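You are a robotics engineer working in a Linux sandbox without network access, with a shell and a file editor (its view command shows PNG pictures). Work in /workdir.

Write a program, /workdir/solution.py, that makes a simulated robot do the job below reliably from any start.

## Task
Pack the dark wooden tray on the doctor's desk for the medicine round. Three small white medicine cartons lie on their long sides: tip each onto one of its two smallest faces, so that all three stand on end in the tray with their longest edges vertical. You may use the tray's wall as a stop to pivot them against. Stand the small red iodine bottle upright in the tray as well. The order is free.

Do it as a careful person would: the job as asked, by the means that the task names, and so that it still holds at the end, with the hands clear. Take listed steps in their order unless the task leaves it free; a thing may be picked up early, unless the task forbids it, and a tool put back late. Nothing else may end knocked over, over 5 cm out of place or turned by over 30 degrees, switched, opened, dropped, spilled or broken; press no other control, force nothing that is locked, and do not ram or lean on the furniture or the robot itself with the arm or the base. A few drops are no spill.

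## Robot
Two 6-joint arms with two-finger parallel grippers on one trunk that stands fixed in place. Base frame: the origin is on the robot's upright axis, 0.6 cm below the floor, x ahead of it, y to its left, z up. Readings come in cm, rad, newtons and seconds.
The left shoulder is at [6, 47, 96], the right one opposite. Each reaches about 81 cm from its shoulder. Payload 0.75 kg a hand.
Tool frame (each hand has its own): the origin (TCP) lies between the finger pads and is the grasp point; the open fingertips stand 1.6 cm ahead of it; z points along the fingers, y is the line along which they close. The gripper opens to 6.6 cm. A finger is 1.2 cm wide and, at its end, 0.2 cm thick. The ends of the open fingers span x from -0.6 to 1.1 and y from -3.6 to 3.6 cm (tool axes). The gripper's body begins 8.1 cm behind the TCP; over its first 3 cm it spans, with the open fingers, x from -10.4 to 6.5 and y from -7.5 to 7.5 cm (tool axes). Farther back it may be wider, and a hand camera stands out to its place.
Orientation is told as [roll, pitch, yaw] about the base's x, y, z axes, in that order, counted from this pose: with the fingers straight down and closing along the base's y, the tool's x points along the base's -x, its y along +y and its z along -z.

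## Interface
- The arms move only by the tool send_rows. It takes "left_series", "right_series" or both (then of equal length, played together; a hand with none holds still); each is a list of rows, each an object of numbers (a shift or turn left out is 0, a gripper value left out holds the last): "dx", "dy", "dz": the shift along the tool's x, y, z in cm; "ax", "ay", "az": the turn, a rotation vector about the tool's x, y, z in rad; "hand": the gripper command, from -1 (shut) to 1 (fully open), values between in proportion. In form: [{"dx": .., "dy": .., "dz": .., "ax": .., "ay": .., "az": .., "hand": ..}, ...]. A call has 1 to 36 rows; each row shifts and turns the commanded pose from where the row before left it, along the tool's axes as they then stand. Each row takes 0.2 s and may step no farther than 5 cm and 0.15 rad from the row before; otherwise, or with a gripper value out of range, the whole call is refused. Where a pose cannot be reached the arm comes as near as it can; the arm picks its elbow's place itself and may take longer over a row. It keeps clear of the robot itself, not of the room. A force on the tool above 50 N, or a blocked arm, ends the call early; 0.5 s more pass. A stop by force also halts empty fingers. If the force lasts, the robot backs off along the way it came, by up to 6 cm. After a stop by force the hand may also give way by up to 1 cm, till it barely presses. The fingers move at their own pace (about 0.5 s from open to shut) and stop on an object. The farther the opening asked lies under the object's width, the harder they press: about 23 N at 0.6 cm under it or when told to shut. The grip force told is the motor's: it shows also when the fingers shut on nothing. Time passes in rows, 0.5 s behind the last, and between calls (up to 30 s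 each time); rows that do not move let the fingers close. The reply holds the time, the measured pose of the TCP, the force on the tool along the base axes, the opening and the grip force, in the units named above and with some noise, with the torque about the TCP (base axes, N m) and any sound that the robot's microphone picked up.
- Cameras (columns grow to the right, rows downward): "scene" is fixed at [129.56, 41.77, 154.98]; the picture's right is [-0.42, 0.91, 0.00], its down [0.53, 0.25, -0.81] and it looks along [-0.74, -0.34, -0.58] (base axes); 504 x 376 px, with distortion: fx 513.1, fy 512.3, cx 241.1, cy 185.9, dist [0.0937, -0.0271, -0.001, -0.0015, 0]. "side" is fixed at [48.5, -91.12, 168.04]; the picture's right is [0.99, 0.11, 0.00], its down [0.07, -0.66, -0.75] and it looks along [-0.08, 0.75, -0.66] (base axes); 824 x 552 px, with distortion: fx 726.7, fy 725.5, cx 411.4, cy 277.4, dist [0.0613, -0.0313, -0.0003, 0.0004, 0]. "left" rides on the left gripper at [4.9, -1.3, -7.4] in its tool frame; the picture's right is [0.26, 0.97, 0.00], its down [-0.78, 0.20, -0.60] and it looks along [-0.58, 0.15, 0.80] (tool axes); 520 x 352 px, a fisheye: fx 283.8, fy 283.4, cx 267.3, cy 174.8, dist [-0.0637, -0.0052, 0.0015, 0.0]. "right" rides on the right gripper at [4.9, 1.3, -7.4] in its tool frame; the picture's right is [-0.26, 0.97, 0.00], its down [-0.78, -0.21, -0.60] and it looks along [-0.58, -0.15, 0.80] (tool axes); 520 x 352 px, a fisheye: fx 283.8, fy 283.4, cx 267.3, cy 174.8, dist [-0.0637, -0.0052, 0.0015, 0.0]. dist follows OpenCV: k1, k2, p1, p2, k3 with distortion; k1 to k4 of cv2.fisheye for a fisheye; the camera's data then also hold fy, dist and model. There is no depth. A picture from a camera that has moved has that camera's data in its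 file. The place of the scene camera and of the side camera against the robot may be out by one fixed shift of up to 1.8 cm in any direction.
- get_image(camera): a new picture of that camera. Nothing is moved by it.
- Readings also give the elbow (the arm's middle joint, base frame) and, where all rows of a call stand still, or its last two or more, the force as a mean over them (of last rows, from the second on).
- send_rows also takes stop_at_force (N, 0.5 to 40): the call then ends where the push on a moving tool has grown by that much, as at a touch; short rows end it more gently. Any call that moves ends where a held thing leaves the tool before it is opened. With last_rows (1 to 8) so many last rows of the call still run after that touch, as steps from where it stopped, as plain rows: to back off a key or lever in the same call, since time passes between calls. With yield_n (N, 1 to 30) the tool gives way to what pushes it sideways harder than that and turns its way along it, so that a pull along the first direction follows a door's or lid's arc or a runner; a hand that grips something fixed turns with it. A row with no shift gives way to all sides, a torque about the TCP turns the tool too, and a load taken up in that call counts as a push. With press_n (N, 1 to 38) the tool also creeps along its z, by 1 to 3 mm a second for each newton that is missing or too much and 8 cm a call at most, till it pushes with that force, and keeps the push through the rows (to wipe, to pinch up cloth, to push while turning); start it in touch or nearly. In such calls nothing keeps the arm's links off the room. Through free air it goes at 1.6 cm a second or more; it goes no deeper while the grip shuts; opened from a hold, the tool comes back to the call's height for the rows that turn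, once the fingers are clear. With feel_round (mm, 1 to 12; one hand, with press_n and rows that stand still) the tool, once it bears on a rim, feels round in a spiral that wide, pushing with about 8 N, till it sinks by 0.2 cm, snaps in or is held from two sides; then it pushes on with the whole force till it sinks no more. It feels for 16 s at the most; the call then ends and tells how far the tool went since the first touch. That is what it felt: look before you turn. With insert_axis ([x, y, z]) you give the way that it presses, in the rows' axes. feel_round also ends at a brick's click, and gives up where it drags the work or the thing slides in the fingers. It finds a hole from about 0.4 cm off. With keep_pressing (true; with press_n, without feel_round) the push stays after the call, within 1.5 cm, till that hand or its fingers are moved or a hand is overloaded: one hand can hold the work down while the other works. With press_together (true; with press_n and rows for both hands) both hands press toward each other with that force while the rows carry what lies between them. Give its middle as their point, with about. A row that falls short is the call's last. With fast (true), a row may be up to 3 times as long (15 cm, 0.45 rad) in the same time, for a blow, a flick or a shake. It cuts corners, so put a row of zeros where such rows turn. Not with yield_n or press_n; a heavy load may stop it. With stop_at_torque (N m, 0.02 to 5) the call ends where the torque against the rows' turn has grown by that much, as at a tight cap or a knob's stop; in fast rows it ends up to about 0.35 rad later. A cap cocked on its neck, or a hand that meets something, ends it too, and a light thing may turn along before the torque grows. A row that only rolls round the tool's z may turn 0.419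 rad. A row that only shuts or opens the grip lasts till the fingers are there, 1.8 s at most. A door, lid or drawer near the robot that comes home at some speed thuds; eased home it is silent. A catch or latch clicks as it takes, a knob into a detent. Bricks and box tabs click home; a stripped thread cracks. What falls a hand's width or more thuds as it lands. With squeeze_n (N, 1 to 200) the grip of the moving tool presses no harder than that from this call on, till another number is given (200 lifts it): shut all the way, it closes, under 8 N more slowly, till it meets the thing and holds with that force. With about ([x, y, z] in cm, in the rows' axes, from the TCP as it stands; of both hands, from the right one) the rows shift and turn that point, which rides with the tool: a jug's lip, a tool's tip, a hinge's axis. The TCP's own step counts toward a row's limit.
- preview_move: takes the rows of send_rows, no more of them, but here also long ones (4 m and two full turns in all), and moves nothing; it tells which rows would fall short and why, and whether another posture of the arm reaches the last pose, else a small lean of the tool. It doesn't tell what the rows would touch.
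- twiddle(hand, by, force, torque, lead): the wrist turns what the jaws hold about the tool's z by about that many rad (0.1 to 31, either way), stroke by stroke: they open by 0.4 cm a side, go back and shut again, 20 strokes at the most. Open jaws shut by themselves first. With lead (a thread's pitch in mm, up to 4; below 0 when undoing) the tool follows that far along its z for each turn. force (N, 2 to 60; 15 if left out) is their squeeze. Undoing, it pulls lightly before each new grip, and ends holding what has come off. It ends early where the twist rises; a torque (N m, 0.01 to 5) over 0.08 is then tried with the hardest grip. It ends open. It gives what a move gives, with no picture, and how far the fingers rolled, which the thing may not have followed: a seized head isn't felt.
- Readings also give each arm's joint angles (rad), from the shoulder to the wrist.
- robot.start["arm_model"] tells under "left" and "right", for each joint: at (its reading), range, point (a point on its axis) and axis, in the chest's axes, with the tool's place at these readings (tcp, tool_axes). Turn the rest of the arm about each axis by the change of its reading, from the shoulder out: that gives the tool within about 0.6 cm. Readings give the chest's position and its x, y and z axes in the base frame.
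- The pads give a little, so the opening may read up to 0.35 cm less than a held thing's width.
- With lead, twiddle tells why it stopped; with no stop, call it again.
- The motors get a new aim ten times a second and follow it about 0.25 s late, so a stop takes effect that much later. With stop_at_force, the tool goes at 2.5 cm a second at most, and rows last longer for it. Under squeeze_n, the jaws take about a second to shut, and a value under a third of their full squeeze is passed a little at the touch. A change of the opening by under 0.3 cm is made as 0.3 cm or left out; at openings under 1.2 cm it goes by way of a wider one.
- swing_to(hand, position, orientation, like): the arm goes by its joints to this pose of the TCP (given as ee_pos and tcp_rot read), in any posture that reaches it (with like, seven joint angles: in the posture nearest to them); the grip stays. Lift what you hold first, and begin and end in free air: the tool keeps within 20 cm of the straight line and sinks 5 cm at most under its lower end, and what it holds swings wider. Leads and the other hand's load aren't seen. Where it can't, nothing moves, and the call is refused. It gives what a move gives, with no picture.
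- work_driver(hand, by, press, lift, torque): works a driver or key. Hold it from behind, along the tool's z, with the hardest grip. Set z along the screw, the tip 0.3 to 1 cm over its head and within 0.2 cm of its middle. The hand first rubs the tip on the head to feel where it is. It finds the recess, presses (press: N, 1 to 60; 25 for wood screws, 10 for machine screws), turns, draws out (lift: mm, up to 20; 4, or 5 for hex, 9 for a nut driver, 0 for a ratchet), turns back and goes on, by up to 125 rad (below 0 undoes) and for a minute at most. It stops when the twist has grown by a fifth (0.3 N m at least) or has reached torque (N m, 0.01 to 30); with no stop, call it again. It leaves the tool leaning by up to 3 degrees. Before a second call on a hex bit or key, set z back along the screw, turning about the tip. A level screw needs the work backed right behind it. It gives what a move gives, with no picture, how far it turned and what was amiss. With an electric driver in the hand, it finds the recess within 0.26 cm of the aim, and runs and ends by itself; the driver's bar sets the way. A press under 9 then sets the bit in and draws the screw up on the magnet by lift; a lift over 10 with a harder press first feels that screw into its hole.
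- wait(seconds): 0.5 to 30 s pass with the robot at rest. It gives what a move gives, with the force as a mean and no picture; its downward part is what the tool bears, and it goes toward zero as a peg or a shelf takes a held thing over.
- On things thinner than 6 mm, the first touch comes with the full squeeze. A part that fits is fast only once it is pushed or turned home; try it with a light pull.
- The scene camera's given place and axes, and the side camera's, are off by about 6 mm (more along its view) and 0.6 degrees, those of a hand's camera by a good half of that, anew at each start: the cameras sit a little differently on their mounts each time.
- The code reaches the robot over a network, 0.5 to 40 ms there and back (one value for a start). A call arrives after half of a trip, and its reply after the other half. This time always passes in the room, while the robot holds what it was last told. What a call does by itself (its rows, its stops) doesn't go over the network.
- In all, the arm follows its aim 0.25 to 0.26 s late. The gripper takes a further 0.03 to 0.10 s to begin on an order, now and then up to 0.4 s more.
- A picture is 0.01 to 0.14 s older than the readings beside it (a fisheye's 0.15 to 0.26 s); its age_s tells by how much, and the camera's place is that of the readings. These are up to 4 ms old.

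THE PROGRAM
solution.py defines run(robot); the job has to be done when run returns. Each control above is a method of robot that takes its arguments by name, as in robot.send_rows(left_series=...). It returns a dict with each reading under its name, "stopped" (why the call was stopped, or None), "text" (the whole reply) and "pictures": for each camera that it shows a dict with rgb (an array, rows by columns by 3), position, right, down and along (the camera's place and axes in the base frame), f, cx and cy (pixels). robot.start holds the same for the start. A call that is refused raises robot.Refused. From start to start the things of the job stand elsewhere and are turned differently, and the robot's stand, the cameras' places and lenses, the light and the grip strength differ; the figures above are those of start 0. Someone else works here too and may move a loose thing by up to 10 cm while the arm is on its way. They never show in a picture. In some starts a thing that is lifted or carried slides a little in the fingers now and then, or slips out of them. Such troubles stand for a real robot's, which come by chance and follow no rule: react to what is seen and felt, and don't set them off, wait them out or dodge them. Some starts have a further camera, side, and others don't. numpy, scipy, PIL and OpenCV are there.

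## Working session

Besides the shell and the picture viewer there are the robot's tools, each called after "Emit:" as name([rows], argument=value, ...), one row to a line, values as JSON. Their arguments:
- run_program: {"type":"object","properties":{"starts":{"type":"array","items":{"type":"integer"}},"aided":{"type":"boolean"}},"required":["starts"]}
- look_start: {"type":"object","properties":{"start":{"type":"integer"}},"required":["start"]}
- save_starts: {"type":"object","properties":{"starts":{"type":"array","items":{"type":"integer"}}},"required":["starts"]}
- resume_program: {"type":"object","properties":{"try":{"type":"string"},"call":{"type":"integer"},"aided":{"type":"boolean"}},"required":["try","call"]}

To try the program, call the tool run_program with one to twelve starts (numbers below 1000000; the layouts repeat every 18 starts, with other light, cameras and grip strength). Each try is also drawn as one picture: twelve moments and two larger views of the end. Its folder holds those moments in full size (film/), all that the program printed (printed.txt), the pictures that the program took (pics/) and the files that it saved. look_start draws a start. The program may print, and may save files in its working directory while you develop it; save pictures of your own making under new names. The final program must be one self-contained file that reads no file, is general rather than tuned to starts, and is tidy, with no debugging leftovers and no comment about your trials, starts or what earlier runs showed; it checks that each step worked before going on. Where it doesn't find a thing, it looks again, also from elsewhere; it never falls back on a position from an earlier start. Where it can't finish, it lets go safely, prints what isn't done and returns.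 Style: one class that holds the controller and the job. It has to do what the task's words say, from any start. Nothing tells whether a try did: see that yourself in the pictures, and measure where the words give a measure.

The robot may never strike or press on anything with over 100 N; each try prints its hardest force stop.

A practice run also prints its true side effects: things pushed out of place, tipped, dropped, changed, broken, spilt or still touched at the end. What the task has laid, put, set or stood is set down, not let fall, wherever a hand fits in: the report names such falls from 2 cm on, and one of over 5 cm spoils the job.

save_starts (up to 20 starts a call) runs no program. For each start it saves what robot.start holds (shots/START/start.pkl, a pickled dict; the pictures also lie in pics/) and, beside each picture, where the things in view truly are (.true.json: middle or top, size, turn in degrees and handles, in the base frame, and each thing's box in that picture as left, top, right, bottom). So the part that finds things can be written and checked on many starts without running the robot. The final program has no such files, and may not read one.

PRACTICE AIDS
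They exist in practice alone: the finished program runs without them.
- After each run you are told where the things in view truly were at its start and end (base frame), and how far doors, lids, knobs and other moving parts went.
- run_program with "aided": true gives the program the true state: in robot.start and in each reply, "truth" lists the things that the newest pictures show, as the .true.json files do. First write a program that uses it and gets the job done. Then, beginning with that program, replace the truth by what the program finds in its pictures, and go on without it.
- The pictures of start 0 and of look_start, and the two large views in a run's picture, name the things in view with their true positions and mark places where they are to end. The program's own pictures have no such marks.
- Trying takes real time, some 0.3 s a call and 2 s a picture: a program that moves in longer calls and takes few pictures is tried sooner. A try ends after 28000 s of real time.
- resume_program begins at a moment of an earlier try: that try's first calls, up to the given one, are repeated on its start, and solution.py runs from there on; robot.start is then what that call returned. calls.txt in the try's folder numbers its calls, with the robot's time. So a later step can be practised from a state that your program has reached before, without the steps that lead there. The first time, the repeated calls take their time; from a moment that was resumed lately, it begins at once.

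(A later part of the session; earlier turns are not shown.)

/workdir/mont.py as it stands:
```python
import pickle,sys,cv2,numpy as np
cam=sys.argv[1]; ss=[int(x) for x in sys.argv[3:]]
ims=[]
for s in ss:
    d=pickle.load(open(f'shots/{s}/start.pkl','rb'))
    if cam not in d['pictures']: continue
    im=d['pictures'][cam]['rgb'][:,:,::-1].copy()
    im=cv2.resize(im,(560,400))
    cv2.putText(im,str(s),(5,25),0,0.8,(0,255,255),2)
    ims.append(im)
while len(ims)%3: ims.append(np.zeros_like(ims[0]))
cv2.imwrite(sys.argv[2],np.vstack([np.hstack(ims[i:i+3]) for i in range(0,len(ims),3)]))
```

View /workdir/v/a.png

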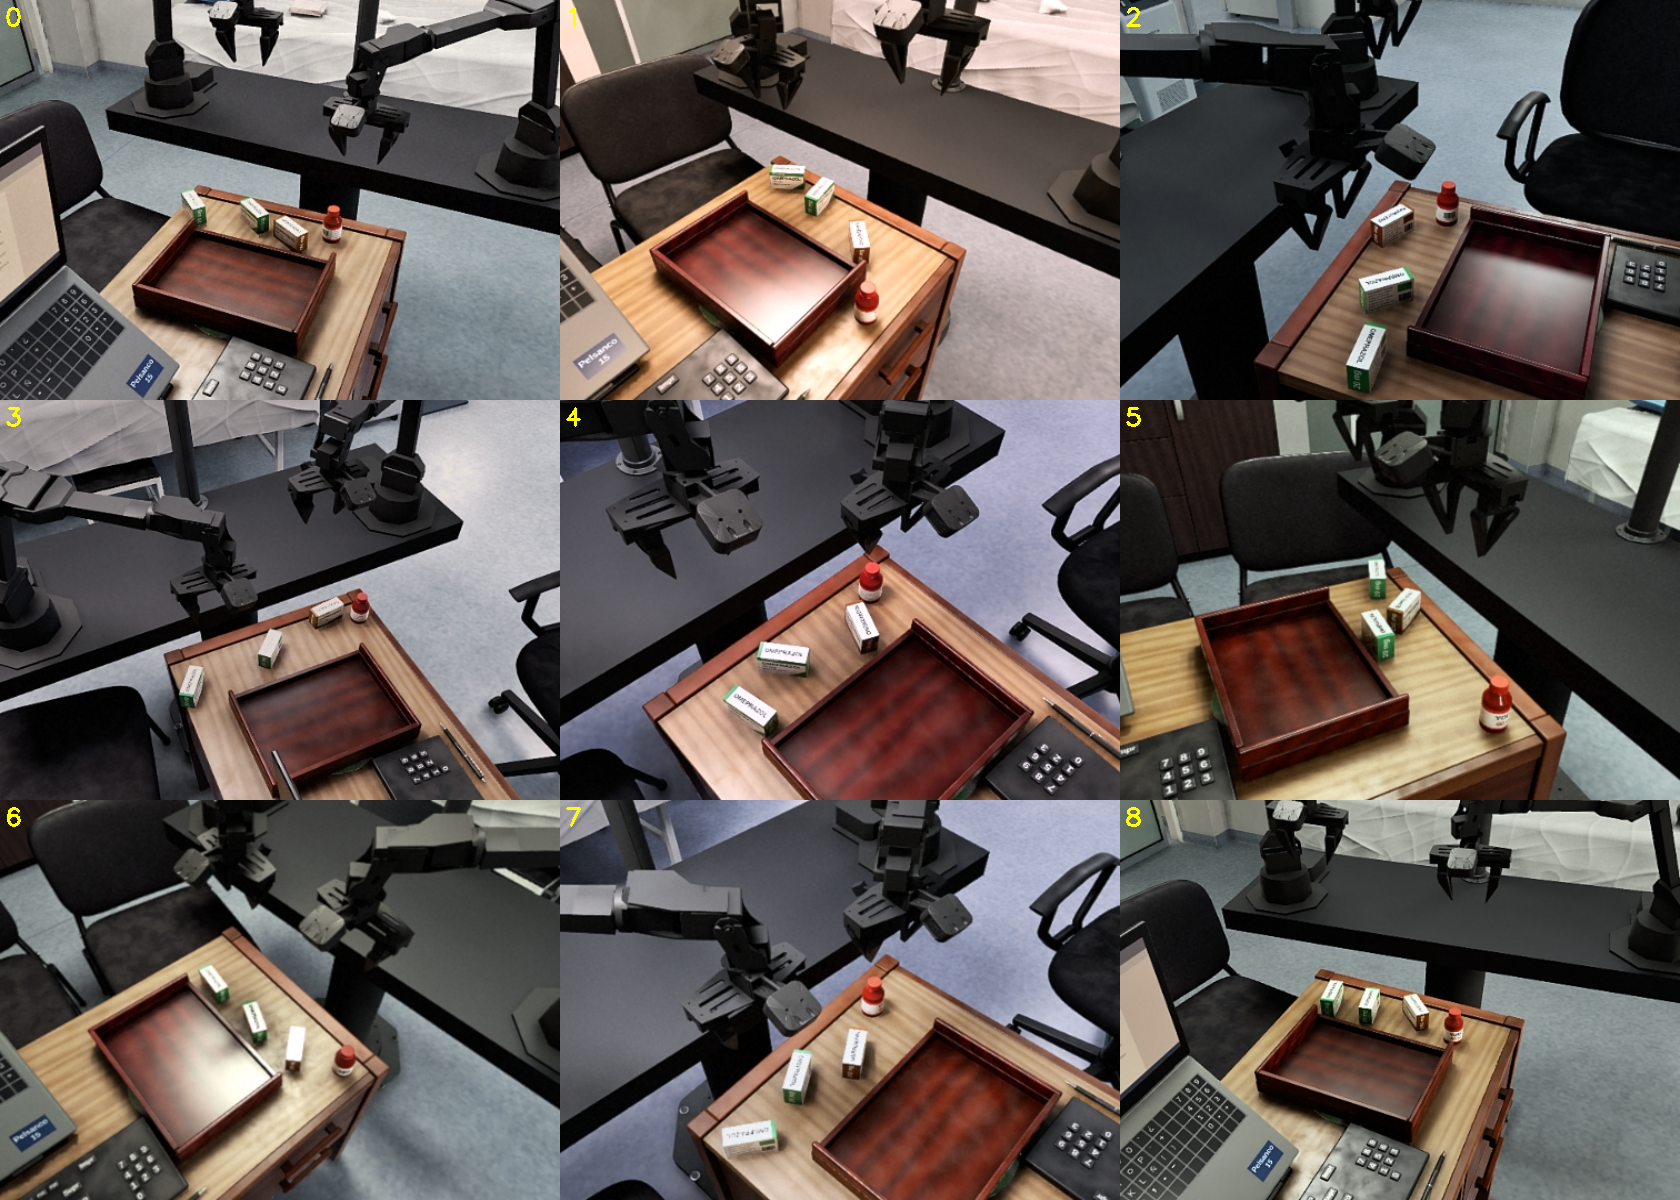

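View /workdir/v/b.png

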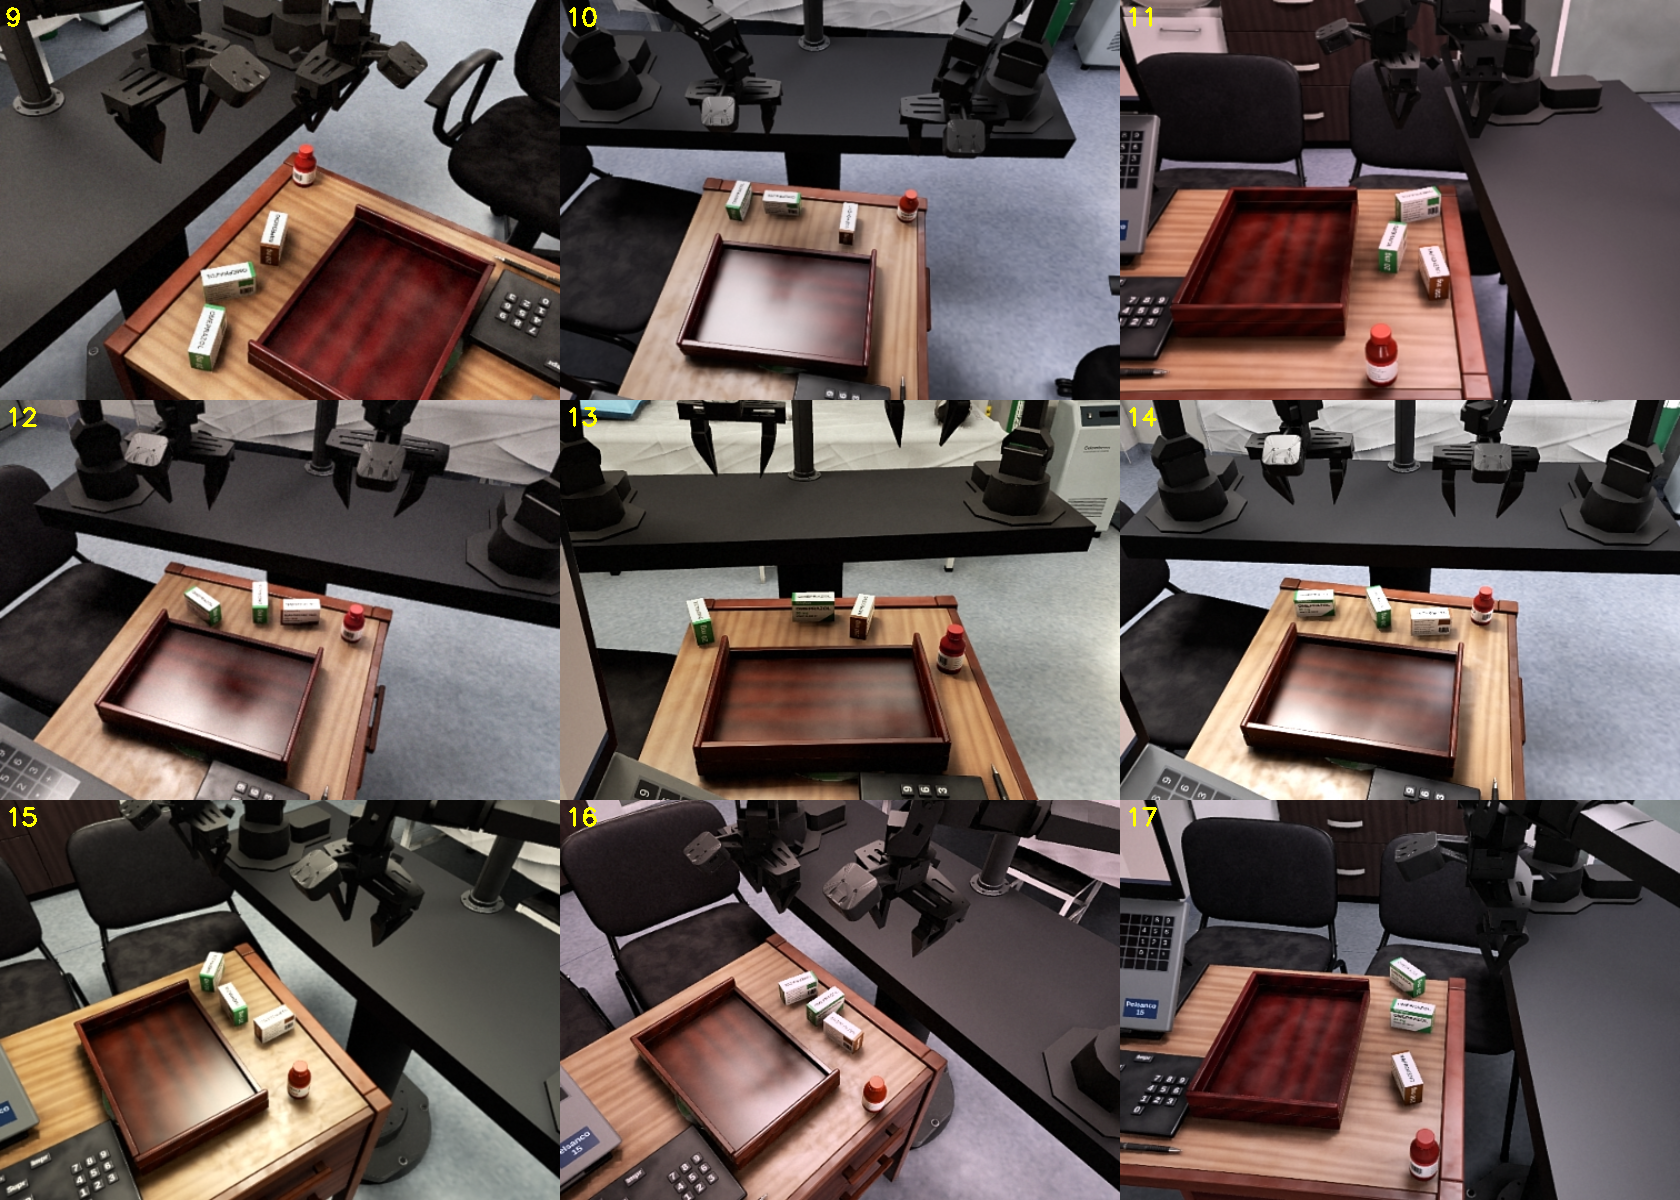

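Emit:
save_starts(starts=[18,19,20,21,22,23,24,25,26,27,28,29,30,31,32,33,34,35,36,37])

```text
shots/18: start.pkl, pics/000_scene.true.json, pics/000_right.true.json, pics/000_left.true.json, pics/000_side.true.json
shots/19: start.pkl, pics/000_scene.true.json, pics/000_right.true.json, pics/000_left.true.json, pics/000_side.true.json
shots/20: start.pkl, pics/000_scene.true.json, pics/000_right.true.json, pics/000_left.true.json, pics/000_side.true.json
shots/21: start.pkl, pics/000_scene.true.json, pics/000_right.true.json, pics/000_left.true.json, pics/000_side.true.json
shots/22: start.pkl, pics/000_scene.true.json, pics/000_right.true.json, pics/000_left.true.json, pics/000_side.true.json
shots/23: start.pkl, pics/000_scene.true.json, pics/000_right.true.json, pics/000_left.true.json, pics/000_side.true.json
shots/24: start.pkl, pics/000_scene.true.json, pics/000_right.true.json, pics/000_left.true.json, pics/000_side.true.json
shots/25: start.pkl, pics/000_scene.true.json, pics/000_right.true.json, pics/000_left.true.json, pics/000_side.true.json
shots/26: start.pkl, pics/000_scene.true.json, pics/000_right.true.json, pics/000_left.true.json, pics/000_side.true.json
shots/27: start.pkl, pics/000_scene.true.json, pics/000_right.true.json, pics/000_left.true.json, pics/000_side.true.json
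shots/28: start.pkl, pics/000_scene.true.json, pics/000_right.true.json, pics/000_left.true.json, pics/000_side.true.json
shots/29: start.pkl, pics/000_scene.true.json, pics/000_right.true.json, pics/000_left.true.json, pics/000_side.true.json
shots/30: start.pkl, pics/000_scene.true.json, pics/000_right.true.json, pics/000_left.true.json, pics/000_side.true.json
shots/31: start.pkl, pics/000_scene.true.json, pics/000_right.true.json, pics/000_left.true.json, pics/000_side.true.json
shots/32: start.pkl, pics/000_scene.true.json, pics/000_right.true.json, pics/000_left.true.json, pics/000_side.true.json
shots/33: start.pkl, pics/000_scene.true.json, pics/000_right.true.json, pics/000_left.true.json, pics/000_side.true.json
shots/34: start.pkl, pics/000_scene.true.json, pics/000_right.true.json, pics/000_left.true.json, pics/000_side.true.json
shots/35: start.pkl, pics/000_scene.true.json, pics/000_right.true.json, pics/000_left.true.json, pics/000_side.true.json
shots/36: start.pkl, pics/000_scene.true.json, pics/000_right.true.json, pics/000_left.true.json, pics/000_side.true.json
shots/37: start.pkl, pics/000_scene.true.json, pics/000_right.true.json, pics/000_left.true.json, pics/000_side.true.json
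```

Emit:
save_starts(starts=[1000,1001,1002,1003,1004,1005,1006,1007,1008,1009,50010,50011,50012,50013,50014,900015,900016,900017,900018,900019])

```text
shots/1000: start.pkl, pics/000_scene.true.json, pics/000_right.true.json, pics/000_left.true.json, pics/000_side.true.json
shots/1001: start.pkl, pics/000_scene.true.json, pics/000_right.true.json, pics/000_left.true.json, pics/000_side.true.json
shots/1002: start.pkl, pics/000_scene.true.json, pics/000_right.true.json, pics/000_left.true.json, pics/000_side.true.json
shots/1003: start.pkl, pics/000_scene.true.json, pics/000_right.true.json, pics/000_left.true.json, pics/000_side.true.json
shots/1004: start.pkl, pics/000_scene.true.json, pics/000_right.true.json, pics/000_left.true.json, pics/000_side.true.json
shots/1005: start.pkl, pics/000_scene.true.json, pics/000_right.true.json, pics/000_left.true.json, pics/000_side.true.json
shots/1006: start.pkl, pics/000_scene.true.json, pics/000_right.true.json, pics/000_left.true.json, pics/000_side.true.json
shots/1007: start.pkl, pics/000_scene.true.json, pics/000_right.true.json, pics/000_left.true.json, pics/000_side.true.json
shots/1008: start.pkl, pics/000_scene.true.json, pics/000_right.true.json, pics/000_left.true.json, pics/000_side.true.json
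shots/1009: start.pkl, pics/000_scene.true.json, pics/000_right.true.json, pics/000_left.true.json, pics/000_side.true.json
shots/50010: start.pkl, pics/000_scene.true.json, pics/000_right.true.json, pics/000_left.true.json, pics/000_side.true.json
shots/50011: start.pkl, pics/000_scene.true.json, pics/000_right.true.json, pics/000_left.true.json, pics/000_side.true.json
shots/50012: start.pkl, pics/000_scene.true.json, pics/000_right.true.json, pics/000_left.true.json, pics/000_side.true.json
shots/50013: start.pkl, pics/000_scene.true.json, pics/000_right.true.json, pics/000_left.true.json, pics/000_side.true.json
shots/50014: start.pkl, pics/000_scene.true.json, pics/000_right.true.json, pics/000_left.true.json, pics/000_side.true.json
shots/900015: start.pkl, pics/000_scene.true.json, pics/000_right.true.json, pics/000_left.true.json, pics/000_side.true.json
shots/900016: start.pkl, pics/000_scene.true.json, pics/000_right.true.json, pics/000_left.true.json, pics/000_side.true.json
shots/900017: start.pkl, pics/000_scene.true.json, pics/000_right.true.json, pics/000_left.true.json, pics/000_side.true.json
shots/900018: start.pkl, pics/000_scene.true.json, pics/000_right.true.json, pics/000_left.true.json, pics/000_side.true.json
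shots/900019: start.pkl, pics/000_scene.true.json, pics/000_right.true.json, pics/000_left.true.json, pics/000_side.true.json
```

```bash
cd /workdir; python3 mont.py side v/a.png 0 1 2 3 4 5 6 7 8;python3 mont.py left v/b.png 1 2 3 4 5 6 7 8 9
```

```text
(no output)
```

View /workdir/v/a.png

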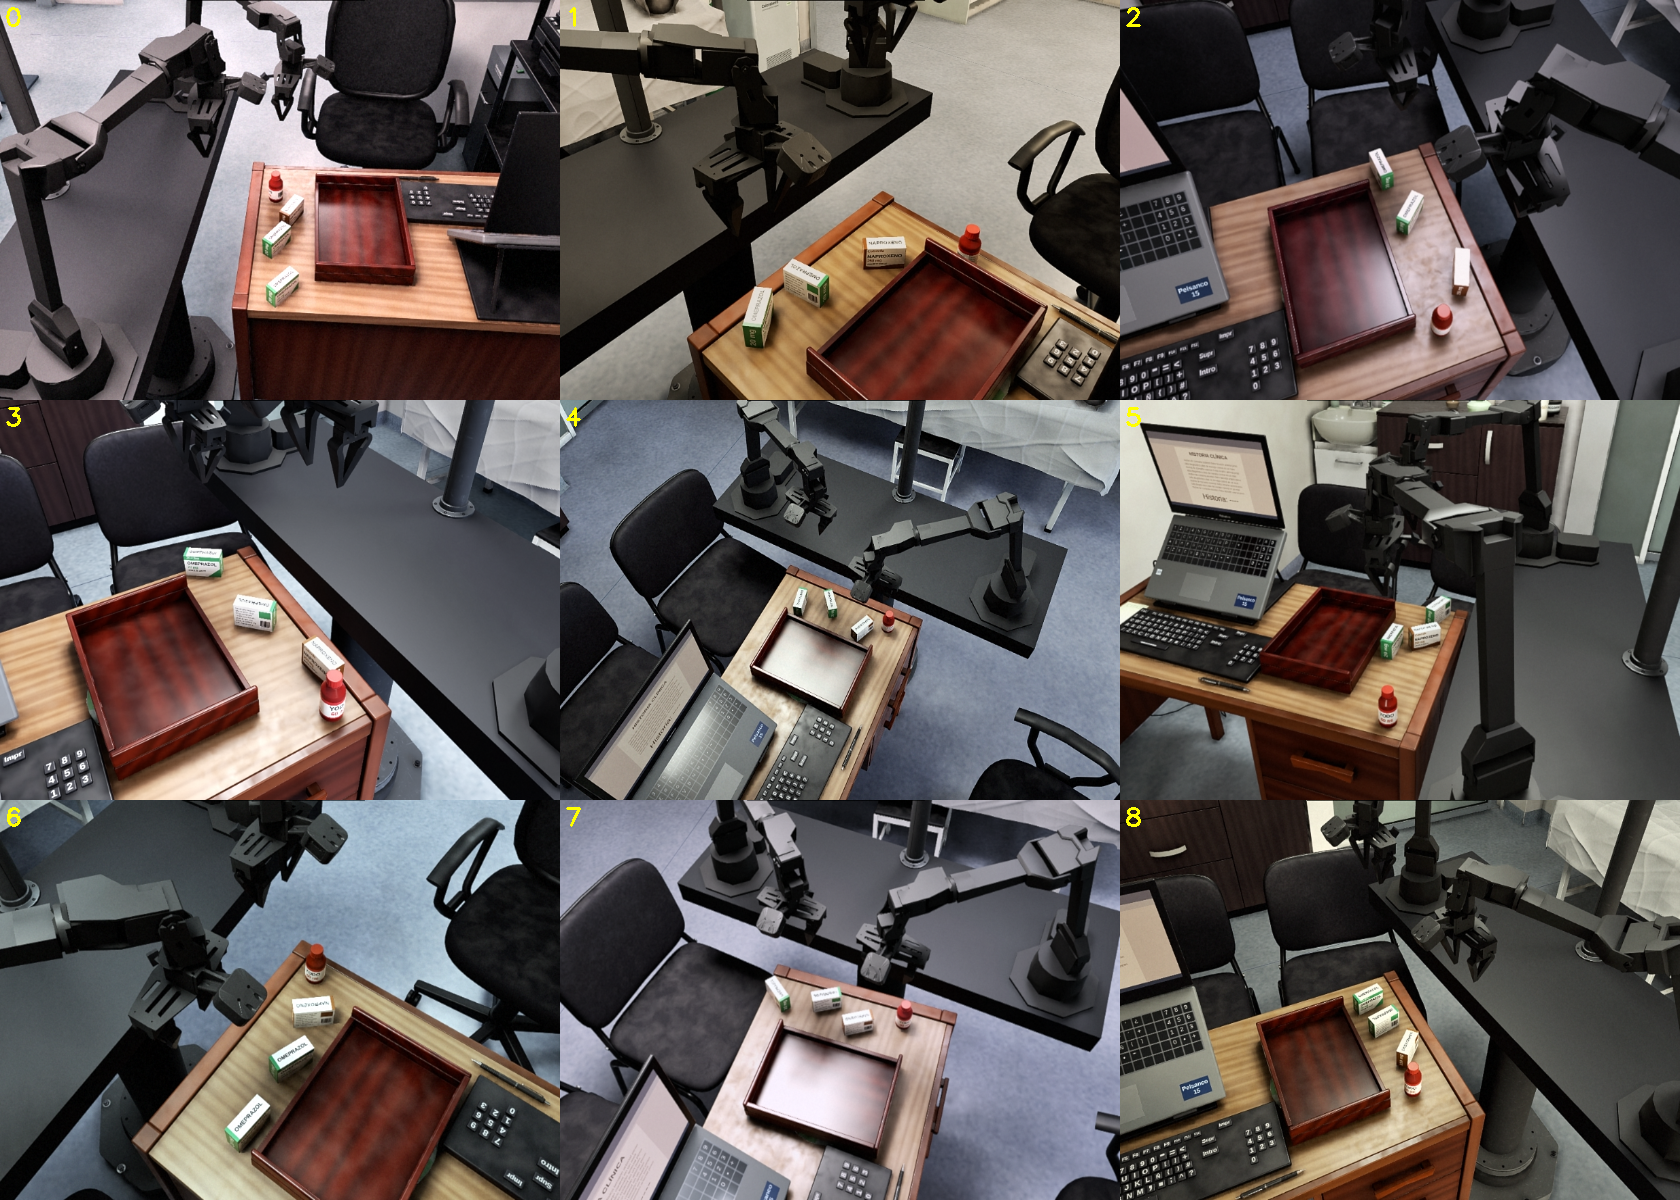

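View /workdir/v/b.png

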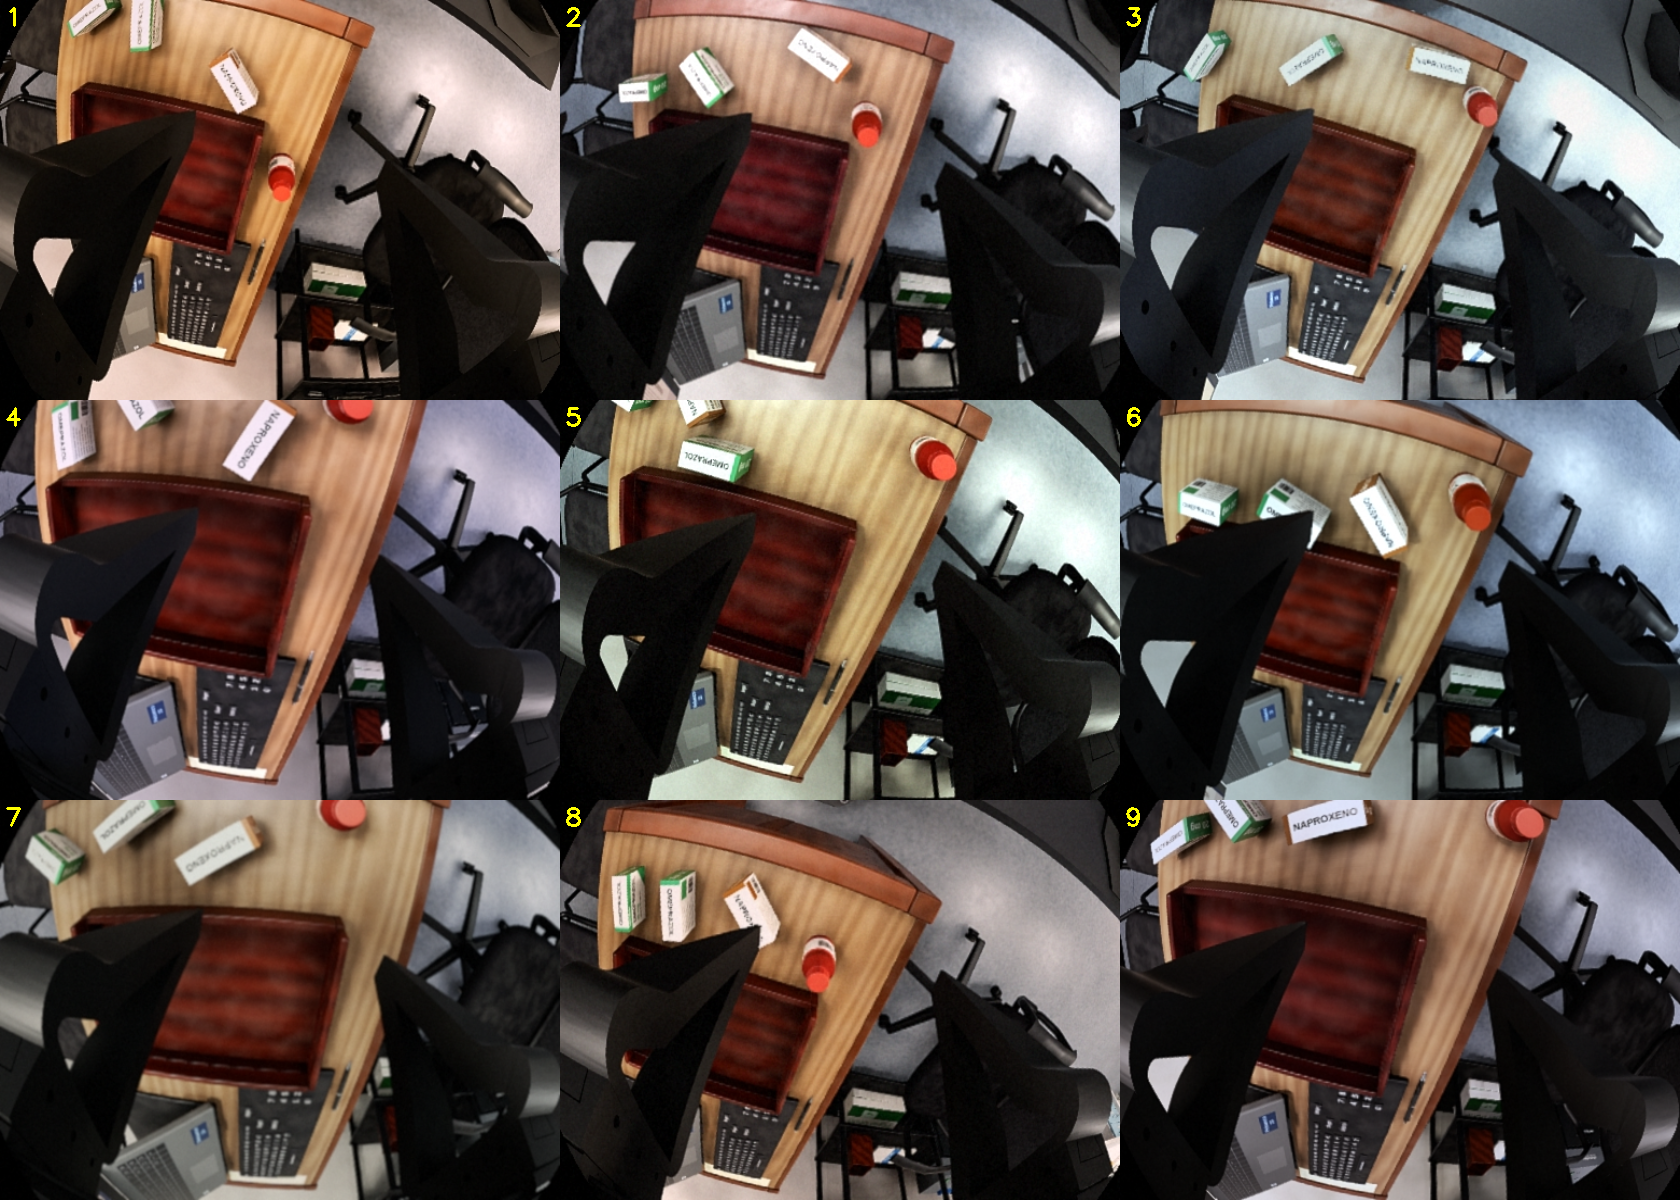

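```bash
cd /workdir; cat > summ2.py <<'E'
import json,glob,pickle,sys,os
import numpy as np
for s in sorted((int(x) for x in os.listdir('shots')),key=lambda s:(s%18,s)):
    d=pickle.load(open(f'shots/{s}/start.pkl','rb'))
    seen={}
    for f in glob.glob(f'shots/{s}/pics/*.true.json'):
        for t in json.load(open(f))['things']:
            if t['name'].startswith('keyb') or 'drawer' in t['name'] or 'top' in t or 'mouse' in t['name']: continue
            seen[(t['name'],tuple(t.get('centre',t.get('top'))))]=t
    print(s,s%18,len(d['pictures']),d['pictures']['scene']['position'].round(0),' '.join(f"{t['name'][:3]}{t['centre']}t{t.get('tilt')}" for k,t in sorted(seen.items())).replace(' ',''), set(tuple(t['size']) for t in seen.values())-{(4.0,4.0,8.5),(7.8,3.0,5.0),(32.0,23.0,5.8)})
E
python3 summ2.py; python3 -c "
import json,glob,collections
c=collections.Counter()
for f in glob.glob('/workdir/shots/*/pics/*.true.json'):
    for t in json.load(open(f))['things']: c[t['name']]+=1
print(c)"
```

```text
0 0 4 [130.  42. 155.] iod[36.0,12.6,78.8]t0med[38.2,-5.0,77.1]t0med[41.1,-18.9,77.1]t0med[41.1,5.0,77.1]t0woo[59.0,1.8,77.8]t0 set()
18 0 4 [ 79.  38. 153.] iod[36.0,12.6,78.8]t0med[38.2,-5.0,77.1]t0med[41.1,5.0,77.1]t0med[41.2,-18.9,77.1]t0woo[59.0,1.8,77.8]t0 set()
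36 0 4 [ 82.  48. 142.] iod[36.0,12.6,78.8]t0med[38.2,-5.0,77.1]t0med[41.1,5.0,77.1]t0med[41.2,-18.9,77.1]t0woo[59.0,1.8,77.8]t0 set()
1008 0 4 [ 88.  38. 147.] iod[36.0,12.6,78.8]t0med[38.2,-5.0,77.1]t0med[41.1,5.0,77.1]t0med[41.2,-18.9,77.1]t0woo[59.0,1.8,77.8]t0 set()
900018 0 4 [ 75. -37. 160.] iod[36.0,12.6,78.8]t0med[38.2,-5.0,77.1]t0med[41.1,-18.9,77.1]t0med[41.1,5.0,77.1]t0woo[59.0,1.8,77.8]t0 set()
1 1 4 [ 87.  45. 142.] iod[50.0,23.0,78.3]t0med[31.1,-12.3,76.5]t0med[32.0,-2.1,76.5]t0med[38.0,12.7,76.5]t0woo[54.8,2.3,77.2]t0 set()
19 1 4 [100.   9. 143.] iod[50.0,23.0,78.3]t0med[31.1,-12.3,76.5]t0med[32.0,-2.1,76.5]t0med[38.0,12.7,76.5]t0woo[54.8,2.3,77.2]t0 set()
37 1 4 [ 74. -51. 138.] iod[50.0,23.0,78.3]t0med[31.1,-12.3,76.5]t0med[32.1,-2.1,76.5]t0med[38.0,12.7,76.5]t0woo[54.8,2.3,77.2]t0 set()
1009 1 4 [ 68.  53. 150.] iod[50.0,23.0,78.3]t0med[31.1,-12.3,76.5]t0med[32.0,-2.1,76.5]t0med[38.0,12.7,76.5]t0woo[54.8,2.3,77.2]t0 set()
900019 1 4 [ 81. -49. 133.] iod[50.0,23.0,78.3]t0med[31.1,-12.3,76.5]t0med[32.1,-2.0,76.5]t0med[38.0,12.7,76.5]t0woo[54.8,2.3,77.2]t0 set()
2 2 4 [ 67. -60. 137.] iod[40.0,21.2,77.8]t0med[32.9,13.0,76.1]t0med[39.2,-2.8,76.1]t0med[42.6,-15.6,76.1]t0woo[57.0,4.9,76.7]t0 set()
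20 2 4 [ 85. -16. 157.] iod[40.0,21.2,77.8]t0med[32.9,13.0,76.1]t0med[39.2,-2.8,76.1]t0med[42.6,-15.6,76.1]t0pen[73.4,27.8,74.1]t0woo[57.0,4.8,76.7]t0 {(14.2, 1.2, 1.0)}
3 3 4 [ 98. -34. 182.] iod[28.8,23.3,78.7]t0med[25.6,16.0,76.9]t0med[29.6,-0.8,76.9]t0med[31.6,-20.2,76.9]t0woo[49.9,1.0,77.6]t0 set()
21 3 4 [-22.  51. 184.] iod[28.8,23.3,78.7]t0med[25.6,16.0,76.9]t0med[29.6,-0.8,76.9]t0med[31.6,-20.2,76.9]t0pen[68.1,22.6,74.9]t0woo[49.9,1.0,77.6]t0 {(14.2, 1.2, 1.0)}
4 4 4 [ 67. -28. 158.] iod[26.9,16.0,78.2]t0med[29.1,-4.8,76.5]t0med[32.2,9.1,76.5]t0med[33.2,-14.1,76.5]t0woo[50.0,0.1,77.1]t0 set()
22 4 4 [ 72.  37. 152.] iod[26.9,16.0,78.2]t0med[29.1,-4.7,76.5]t0med[32.2,9.1,76.5]t0med[33.2,-14.1,76.5]t0pen[66.6,22.9,74.5]t0woo[50.0,0.1,77.1]t0 {(14.2, 1.2, 1.0)}
5 5 4 [ 67.  62. 133.] iod[30.1,22.2,78.7]t0med[28.0,-17.9,77.0]t0med[28.9,-5.5,77.0]t0med[36.3,-1.3,77.0]t0woo[51.5,0.7,77.7]t0 set()
23 5 4 [ 81.  45. 142.] iod[30.1,22.2,78.7]t0med[28.0,-17.9,77.0]t0med[28.9,-5.5,77.0]t0med[36.3,-1.3,77.0]t0woo[51.5,0.7,77.7]t0 set()
6 6 4 [ 73.  35. 157.] iod[37.5,20.3,78.5]t0med[41.7,11.4,76.7]t0med[42.3,-12.6,76.7]t0med[42.9,0.9,76.7]t0woo[58.5,-2.3,77.4]t0 set()
24 6 4 [126.  31. 163.] iod[37.5,20.3,78.5]t0med[41.7,11.4,76.7]t0med[42.3,-12.5,76.7]t0med[42.9,1.0,76.7]t0woo[58.5,-2.3,77.4]t0 set()
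50010 6 4 [ 68.  44. 154.] iod[37.5,20.3,78.5]t0med[41.7,11.4,76.7]t0med[42.3,-12.5,76.7]t0med[42.9,1.0,76.7]t0woo[58.5,-2.3,77.4]t0 set()
7 7 4 [ 72. -34. 160.] iod[28.0,15.4,79.2]t0med[31.4,-5.2,77.5]t0med[34.1,5.1,77.5]t0med[35.2,-17.8,77.5]t0woo[52.7,4.6,78.2]t0 set()
25 7 4 [ 57. -57. 149.] iod[28.0,15.4,79.2]t0med[31.4,-5.2,77.5]t0med[34.1,5.0,77.5]t0med[35.2,-17.8,77.5]t0pen[67.5,28.6,75.5]t0woo[52.7,4.6,78.2]t0 {(14.2, 1.2, 1.0)}
50011 7 4 [ 40. -72. 135.] iod[28.0,15.4,79.2]t0med[31.4,-5.2,77.5]t0med[34.1,5.0,77.5]t0med[35.2,-17.8,77.5]t0woo[52.7,4.6,78.2]t0 set()
8 8 4 [131.  21. 159.] iod[41.8,7.3,78.7]t0med[37.6,-2.1,76.9]t0med[38.4,-21.6,76.9]t0med[38.4,-12.7,76.9]t0woo[58.2,-8.4,77.6]t0 set()
26 8 4 [ 70.  42. 149.] iod[41.8,7.3,78.7]t0med[37.6,-2.1,76.9]t0med[38.4,-21.6,76.9]t0med[38.4,-12.7,76.9]t0woo[58.2,-8.4,77.6]t0 set()
50012 8 4 [ 99.  14. 143.] iod[41.8,7.3,78.7]t0med[37.6,-2.1,76.9]t0med[38.4,-21.6,76.9]t0med[38.4,-12.7,76.9]t0woo[58.2,-8.4,77.6]t0 set()
9 9 4 [ 65. -46. 149.] iod[25.3,19.5,78.0]t0med[30.1,-8.5,76.3]t0med[30.4,2.9,76.3]t0med[33.9,-17.7,76.3]t0woo[50.7,-0.2,77.0]t0 set()
27 9 4 [ 79.   3. 158.] iod[25.3,19.5,78.0]t0med[30.1,-8.5,76.3]t0med[30.4,2.9,76.3]t0med[33.9,-17.7,76.3]t0woo[50.7,-0.2,77.0]t0 set()
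50013 9 4 [ 81. -26. 150.] iod[25.3,19.5,78.0]t0med[30.1,-8.5,76.3]t0med[30.4,2.9,76.3]t0med[33.9,-17.7,76.3]t0woo[50.7,-0.2,77.0]t0 set()
10 10 4 [ 92.   8. 154.] iod[34.4,23.2,78.3]t0med[33.0,-13.5,76.6]t0med[33.4,-4.0,76.6]t0med[38.6,10.5,76.6]t0woo[56.9,-0.9,77.2]t0 set()
28 10 4 [105.  21. 136.] iod[34.2,23.2,78.3]t0med[33.0,-13.5,76.6]t0med[33.4,-4.0,76.6]t0med[38.6,10.5,76.6]t0woo[56.9,-0.9,77.2]t0 set()
1000 10 4 [ 92. -33. 142.] iod[34.2,23.2,78.3]t0med[33.0,-13.5,76.6]t0med[33.4,-4.0,76.6]t0med[38.6,10.5,76.6]t0woo[56.9,-0.9,77.2]t0 set()
50014 10 4 [ 95. -35. 187.] iod[34.2,23.2,78.3]t0med[33.0,-13.5,76.6]t0med[33.4,-4.0,76.6]t0med[38.6,10.5,76.6]t0woo[56.9,-0.9,77.2]t0 set()
11 11 4 [ 37.  67. 134.] iod[36.7,18.3,78.3]t0med[27.9,0.8,76.6]t0med[28.2,-18.5,76.6]t0med[33.6,-6.1,76.6]t0woo[51.7,-5.4,77.3]t0 set()
29 11 4 [-34. -58. 165.] iod[36.7,18.3,78.3]t0med[27.9,0.8,76.6]t0med[28.2,-18.5,76.6]t0med[33.6,-6.1,76.6]t0woo[51.7,-5.4,77.3]t0 set()
1001 11 4 [ 96.   3. 142.] iod[36.7,18.4,78.3]t0med[27.9,0.8,76.6]t0med[28.4,-18.5,76.6]t0med[33.6,-6.1,76.6]t0woo[51.7,-5.4,77.3]t0 set()
12 12 4 [ 89.  20. 145.] iod[29.6,18.1,79.0]t0med[27.9,-1.4,77.2]t0med[28.2,7.1,77.2]t0med[32.4,-12.3,77.2]t0woo[49.8,-2.0,77.9]t0 set()
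30 12 4 [ 58. -60. 135.] iod[29.6,18.1,79.0]t0med[27.9,-1.4,77.2]t0med[28.2,7.1,77.2]t0med[32.4,-12.3,77.2]t0woo[49.8,-2.0,77.9]t0 set()
1002 12 4 [-18.  47. 133.] iod[29.6,18.1,79.0]t0med[27.9,-1.4,77.2]t0med[28.2,7.1,77.2]t0med[32.4,-12.3,77.2]t0pen[67.6,19.9,75.2]t0woo[49.8,-2.0,77.9]t0 {(14.2, 1.2, 1.0)}
13 13 4 [110.  -5. 133.] iod[51.0,20.2,78.9]t0med[34.6,-1.1,77.2]t0med[37.4,-21.5,77.2]t0med[38.4,7.6,77.2]t0woo[58.7,-1.3,77.8]t0 set()
31 13 4 [ 63. -60. 143.] iod[51.0,20.2,78.9]t0med[34.6,-1.1,77.2]t0med[37.4,-21.5,77.2]t0med[38.4,7.6,77.2]t0woo[58.7,-1.3,77.8]t0 set()
1003 13 4 [ 90. -30. 150.] iod[51.0,20.2,78.9]t0med[34.6,-1.1,77.2]t0med[37.4,-21.5,77.2]t0med[38.4,7.6,77.2]t0woo[58.7,-1.3,77.8]t0 set()
14 14 4 [ 97.   4. 141.] iod[30.7,17.7,78.0]t0med[30.0,-16.2,76.2]t0med[30.3,-3.2,76.2]t0med[34.2,7.4,76.2]t0woo[52.3,-4.1,76.9]t0 set()
32 14 4 [ 83. -26. 151.] iod[30.7,17.7,78.0]t0med[30.0,-16.2,76.2]t0med[30.3,-3.2,76.2]t0med[34.2,7.4,76.2]t0woo[52.3,-4.1,76.9]t0 set()
1004 14 4 [ 91.  -7. 149.] iod[30.6,17.7,78.0]t0med[30.0,-16.2,76.2]t0med[30.3,-3.2,76.2]t0med[34.2,7.5,76.2]t0woo[52.3,-4.1,76.9]t0 set()
15 15 4 [ 68.  44. 149.] iod[39.0,12.7,77.9]t0med[34.5,-1.2,76.2]t0med[37.3,-20.9,76.2]t0med[38.6,-10.2,76.2]t0woo[56.0,-3.7,76.8]t0 set()
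33 15 4 [ 32. -70. 140.] iod[39.0,12.7,77.9]t0med[34.5,-1.2,76.2]t0med[37.3,-20.9,76.2]t0med[38.6,-10.2,76.2]t0woo[56.0,-3.7,76.8]t0 set()
1005 15 4 [ 76.  37. 150.] iod[39.0,12.7,77.9]t0med[34.5,-1.2,76.2]t0med[37.3,-20.9,76.2]t0med[38.6,-10.2,76.2]t0pen[74.6,17.5,74.2]t0woo[56.0,-3.7,76.8]t0 {(14.2, 1.2, 1.0)}
900015 15 4 [ 97.  34. 131.] iod[39.0,12.7,77.9]t0med[34.5,-1.2,76.2]t0med[37.3,-20.9,76.2]t0med[38.6,-10.2,76.2]t0woo[56.0,-3.7,76.8]t0 set()
16 16 4 [ 65.  45. 152.] iod[36.0,23.5,78.2]t0med[29.7,1.6,76.5]t0med[31.0,-6.0,76.5]t0med[31.1,9.1,76.5]t0woo[51.3,2.2,77.1]t0 set()
34 16 4 [ 79.   5. 157.] iod[36.0,23.5,78.2]t0med[29.7,1.6,76.5]t0med[31.0,-6.0,76.5]t0med[31.1,9.1,76.5]t0pen[66.6,25.9,74.5]t0woo[51.3,2.2,77.1]t0 {(14.2, 1.2, 1.0)}
1006 16 4 [ 64.  61. 138.] iod[36.0,23.5,78.2]t0med[29.7,1.6,76.5]t0med[31.0,-6.0,76.5]t0med[31.1,9.1,76.5]t0woo[51.3,2.2,77.1]t0 set()
900016 16 4 [ 78.  20. 156.] iod[36.0,23.5,78.2]t0med[29.7,1.6,76.5]t0med[31.0,-6.0,76.5]t0med[31.1,9.1,76.5]t0woo[51.3,2.2,77.1]t0 set()
17 17 4 [ 35.  62. 144.] iod[33.2,22.6,79.0]t0med[35.5,-8.2,77.2]t0med[36.1,7.3,77.2]t0med[37.0,-20.2,77.2]t0woo[56.4,0.2,77.9]t0 set()
35 17 4 [ 95. -26. 145.] iod[33.2,22.6,79.0]t0med[35.5,-8.2,77.2]t0med[36.1,7.3,77.2]t0med[37.0,-20.2,77.2]t0woo[56.4,0.2,77.9]t0 set()
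1007 17 4 [ 87.  10. 157.] iod[33.2,22.6,79.0]t0med[35.5,-8.2,77.2]t0med[36.1,7.3,77.2]t0med[37.0,-20.2,77.2]t0woo[56.4,0.2,77.9]t0 set()
900017 17 4 [ 96. -54. 178.] iod[33.2,22.6,79.0]t0med[35.5,-8.2,77.2]t0med[36.1,7.3,77.2]t0med[37.0,-20.2,77.2]t0woo[56.4,0.2,77.9]t0 set()
Counter({'medicine box': 696, 'wooden tray': 464, 'iodine bottle': 232, 'mouse mat': 204, 'keyboard nine key': 80, 'keyboard three key': 80, 'keyboard six key': 76, 'keyboard two key': 56, 'desk upper drawer': 52, 'keyboard five key': 52, 'keyboard eight key': 52, 'pen': 28, 'keyboard one key': 20, 'keyboard zero key': 20, 'keyboard four key': 20, 'keyboard seven key': 16})
```

```bash
mkdir -p /workdir/dev; cd /workdir/dev; cat > kin.py <<'E'
import pickle
import numpy as np
import cv2
from scipy.spatial.transform import Rotation as Rot

R0 = np.diag([-1.0, 1.0, -1.0])
def rv(v): return Rot.from_rotvec(v).as_matrix()
def logr(R): return Rot.from_matrix(R).as_rotvec()
def Rz(a): return rv([0,0,a])
def Ry(a): return rv([0,a,0])
def Rx(a): return rv([a,0,0])
def rpy2R(rpy): return Rot.from_euler('xyz', rpy).as_matrix() @ R0
def tool(yaw, lean):
    """lean>0: wrist goes back (tool +x side low); yaw: direction of tool -x"""
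    return Rz(yaw) @ Ry(-lean) @ R0
L1=np.hypot(30,6); A1=np.arctan2(6,30); L2=30.0; L3=19.98
SG={'left':-1.0,'right':1.0}
def sh(hand): return np.array([6.0,-47*SG[hand],96.0])
B=np.array([[1.0,0,0],[0,1,0],[0,0,1]])
def fk(hand,q):
    s=SG[hand]
    Ra=Rz(s*q[0])
    el=sh(hand)+Ra@Ry(q[1]+A1)@[0,0,L1]
    Rf=Ra@Ry(q[1]+q[2])
    w=el+Rf@[0,0,L2]
    R=Rf@Rz(s*q[3])@Ry(q[4])@Rz(s*q[5])
    return w+R[:,2]*L3,R
def ik(hand,p,R,flip=False):
    s=SG[hand]
    w=p-R[:,2]*L3-sh(hand)
    r=np.hypot(w[0],w[1]); d=np.linalg.norm(w)
    if d>L1+L2-0.05: return None
    a0=np.arctan2(w[1],w[0])
    bend=np.arccos((d*d-L1*L1-L2*L2)/(2*L1*L2))
    a1=np.arctan2(r,w[2])-np.arctan2(L2*np.sin(bend),L1+L2*np.cos(bend))
    M=(Rz(a0)@Ry(a1+bend)).T@R
    e=Rot.from_matrix(M).as_euler('ZYZ')
    if flip: e=np.array([e[0]+np.pi,-e[1],e[2]+np.pi]); e=(e+np.pi)%(2*np.pi)-np.pi
    return np.array([s*a0,a1-A1,bend+A1,s*e[0],e[1],s*e[2]])
def q_of(rep,hand):
    q=np.array(rep[hand+'_joint angles']); return q[[0,1,3,4,5,6]]
def pose_of(rep,hand): return np.array(rep[hand+'_ee_pos']),rpy2R(rep[hand+'_tcp_rot'])
E
python3 -c "
from kin import *
np.set_printoptions(precision=3,suppress=True)
for s in (0,1,2):
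  d=pickle.load(open(f'../shots/{s}/start.pkl','rb'))
  for h in SG:
    q=q_of(d,h); p,R=pose_of(d,h)
    p2,R2=fk(h,q)
    print(p2-p,logr(R2@R.T),ik(h,p,R)-q)
    c=d['pictures'][h]; Rc=np.c_[c['right'],c['down'],c['along']]
    print(R.T@(c['position']-p),(R.T@Rc).T.ravel(),c['f'],c['cx'],c['cy'],c['dist'])
"
cat > explore1.py <<'E'

class Dev:
    def __init__(s,robot):
        s.r=robot; s.rep=robot.start; s.log=[('start',robot.start)]
        s.cmd={h:pose_of(robot.start,h) for h in SG}
    def rows(s,h,path,grip=None,**kw):
        p,R=s.cmd[h]; rows=[]
        for p2,R2 in path:
            d=R.T@(p2-p); a=logr(R.T@R2)
            row=dict(zip(('dx','dy','dz','ax','ay','az'),map(float,[*d,*a])))
            if grip is not None: row['hand']=grip
            rows.append(row); p,R=p2,R2
        for i in range(0,len(rows),36):
            s.rep=s.r.send_rows(**{h+'_series':rows[i:i+36]},**kw)
        s.cmd[h]=(p,R)
        s.log.append(('move',h,s.cmd[h],s.rep))
        pm,Rm=pose_of(s.rep,h)
        print(h,len(rows),'t',s.rep['clock'],'cmd',p.round(1),'err',(pm-p).round(2),np.degrees(logr(Rm@R.T)).round(1),'F',s.rep[h+'_ft_force'],'open',s.rep[h+'_opening'],s.rep[h+'_gripper_force'],s.rep['stopped'],list(s.rep.get('pictures',{})))
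    def line(s,h,p2,R2,step=2.5,ang=0.1,**kw):
        p,R=s.cmd[h]; p2=np.array(p2,float); a=logr(R2@R.T)
        n=int(max(np.linalg.norm(p2-p)/step,np.linalg.norm(a)/ang))+1
        s.rows(h,[(p+(p2-p)*t,rv(a*t)@R) for t in np.arange(1,n+1)/n],**kw)
    def joint(s,h,p2,R2,**kw):
        q1=ik(h,*s.cmd[h]); q2=ik(h,np.array(p2,float),R2); n=2
        while True:
            path=[fk(h,q1+(q2-q1)*t) for t in np.arange(0,n+1)/n]
            if all(np.linalg.norm(a[0]-b[0])<3 and np.linalg.norm(logr(a[1]@b[1].T))<0.13 for a,b in zip(path,path[1:])): break
            n+=1
        s.rows(h,path[1:],**kw)
    def pic(s,cam,tag=''):
        r=s.r.get_image(camera=cam); s.log.append(('pic',cam,tag,r)); return r
    def save(s): pickle.dump(s.log,open('log.pkl','wb'))
E
cat > job1.py <<'E'

def run(robot):
    d=Dev(robot)
    try:
        print(robot.start.keys())
        d.line('right',[26,-14,110],tool(0,0)); print(d.rep['text'])
        d.line('left',[26,14,110],tool(0,0))
        for i in range(2): d.line('left',[26,14,110],tool(0,0))
        r=d.pic('left'); print(r.keys(), r['text']); d.pic('right')
        d.joint('left',[22,30,112],tool(0,0))
        for p,yaw,lean in [([35,-12,105],0,0),([35,-12,100],0.8,0.5),([40,-8,95],0.8,0.9),([35,-15,98],0.8,-0.5),([35,-15,98],2.0,-0.6),([38,-10,98],3.3,-0.6),([35,-15,98],0.8,0),([35,-15,98],-0.9,-0.6)]:
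            d.joint('right',p,tool(yaw,lean)); d.pic('right'); d.pic('side'); d.pic('scene')
        d.line('right',[35,-15,98],tool(-0.9,-0.6),grip=-0.1); d.line('right',[35,-15,98],tool(-0.9,-0.6)); d.pic('right')
        d.line('right',[35,-15,98],tool(-0.9,-0.6),grip=-1); d.line('right',[35,-15,98],tool(-0.9,-0.6)); d.pic('right')
    finally:
        d.save()
E
cat kin.py explore1.py job1.py > ../solution.py
```

```text
[ 0.027 -0.059  0.027] [-0.    -0.001 -0.001] [-0.001 -0.001  0.003  0.    -0.001  0.001]
[ 4.949 -1.334 -7.368] [ 0.256  0.967 -0.001 -0.776  0.205 -0.597 -0.577  0.154  0.802] 283.8 267.3 174.8 [-0.064 -0.005  0.002  0.   ]
[0.031 0.05  0.023] [ 0.001  0.001 -0.   ] [ 0.001 -0.002  0.004 -0.002 -0.001  0.001]
[ 4.767  1.281 -7.462] [-0.255  0.967 -0.001 -0.776 -0.206 -0.596 -0.577 -0.151  0.803] 283.8 267.3 174.8 [-0.064 -0.005  0.002  0.   ]
[-0.003 -0.017  0.021] [-0.  0.  0.] [-0.    -0.001  0.001 -0.    -0.001 -0.   ]
[ 4.899 -1.314 -7.348] [ 0.258  0.966  0.001 -0.775  0.207 -0.597 -0.577  0.154  0.802] 283.8 267.3 174.8 [-0.064 -0.005  0.002  0.   ]
[ 0.     0.075 -0.056] [-0.     0.002  0.002] [-0.    -0.003  0.003 -0.001 -0.001  0.002]
[ 4.762  1.268 -7.451] [-0.255  0.967 -0.001 -0.776 -0.205 -0.597 -0.577 -0.152  0.802] 283.8 267.3 174.8 [-0.064 -0.005  0.002  0.   ]
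[ 0.03  -0.037 -0.044] [ 0.002  0.002 -0.   ] [ 0.    -0.003  0.003 -0.    -0.002  0.   ]
[ 4.906 -1.311 -7.347] [ 0.256  0.967 -0.    -0.776  0.205 -0.597 -0.577  0.153  0.802] 283.8 267.3 174.8 [-0.064 -0.005  0.002  0.   ]
[-0.012  0.03  -0.012] [-0.001  0.001  0.   ] [-0.001 -0.001  0.002  0.    -0.001 -0.001]
[ 4.799  1.263 -7.438] [-0.257  0.966  0.001 -0.775 -0.206 -0.597 -0.577 -0.154  0.802] 283.8 267.3 174.8 [-0.064 -0.005  0.002  0.   ]
```

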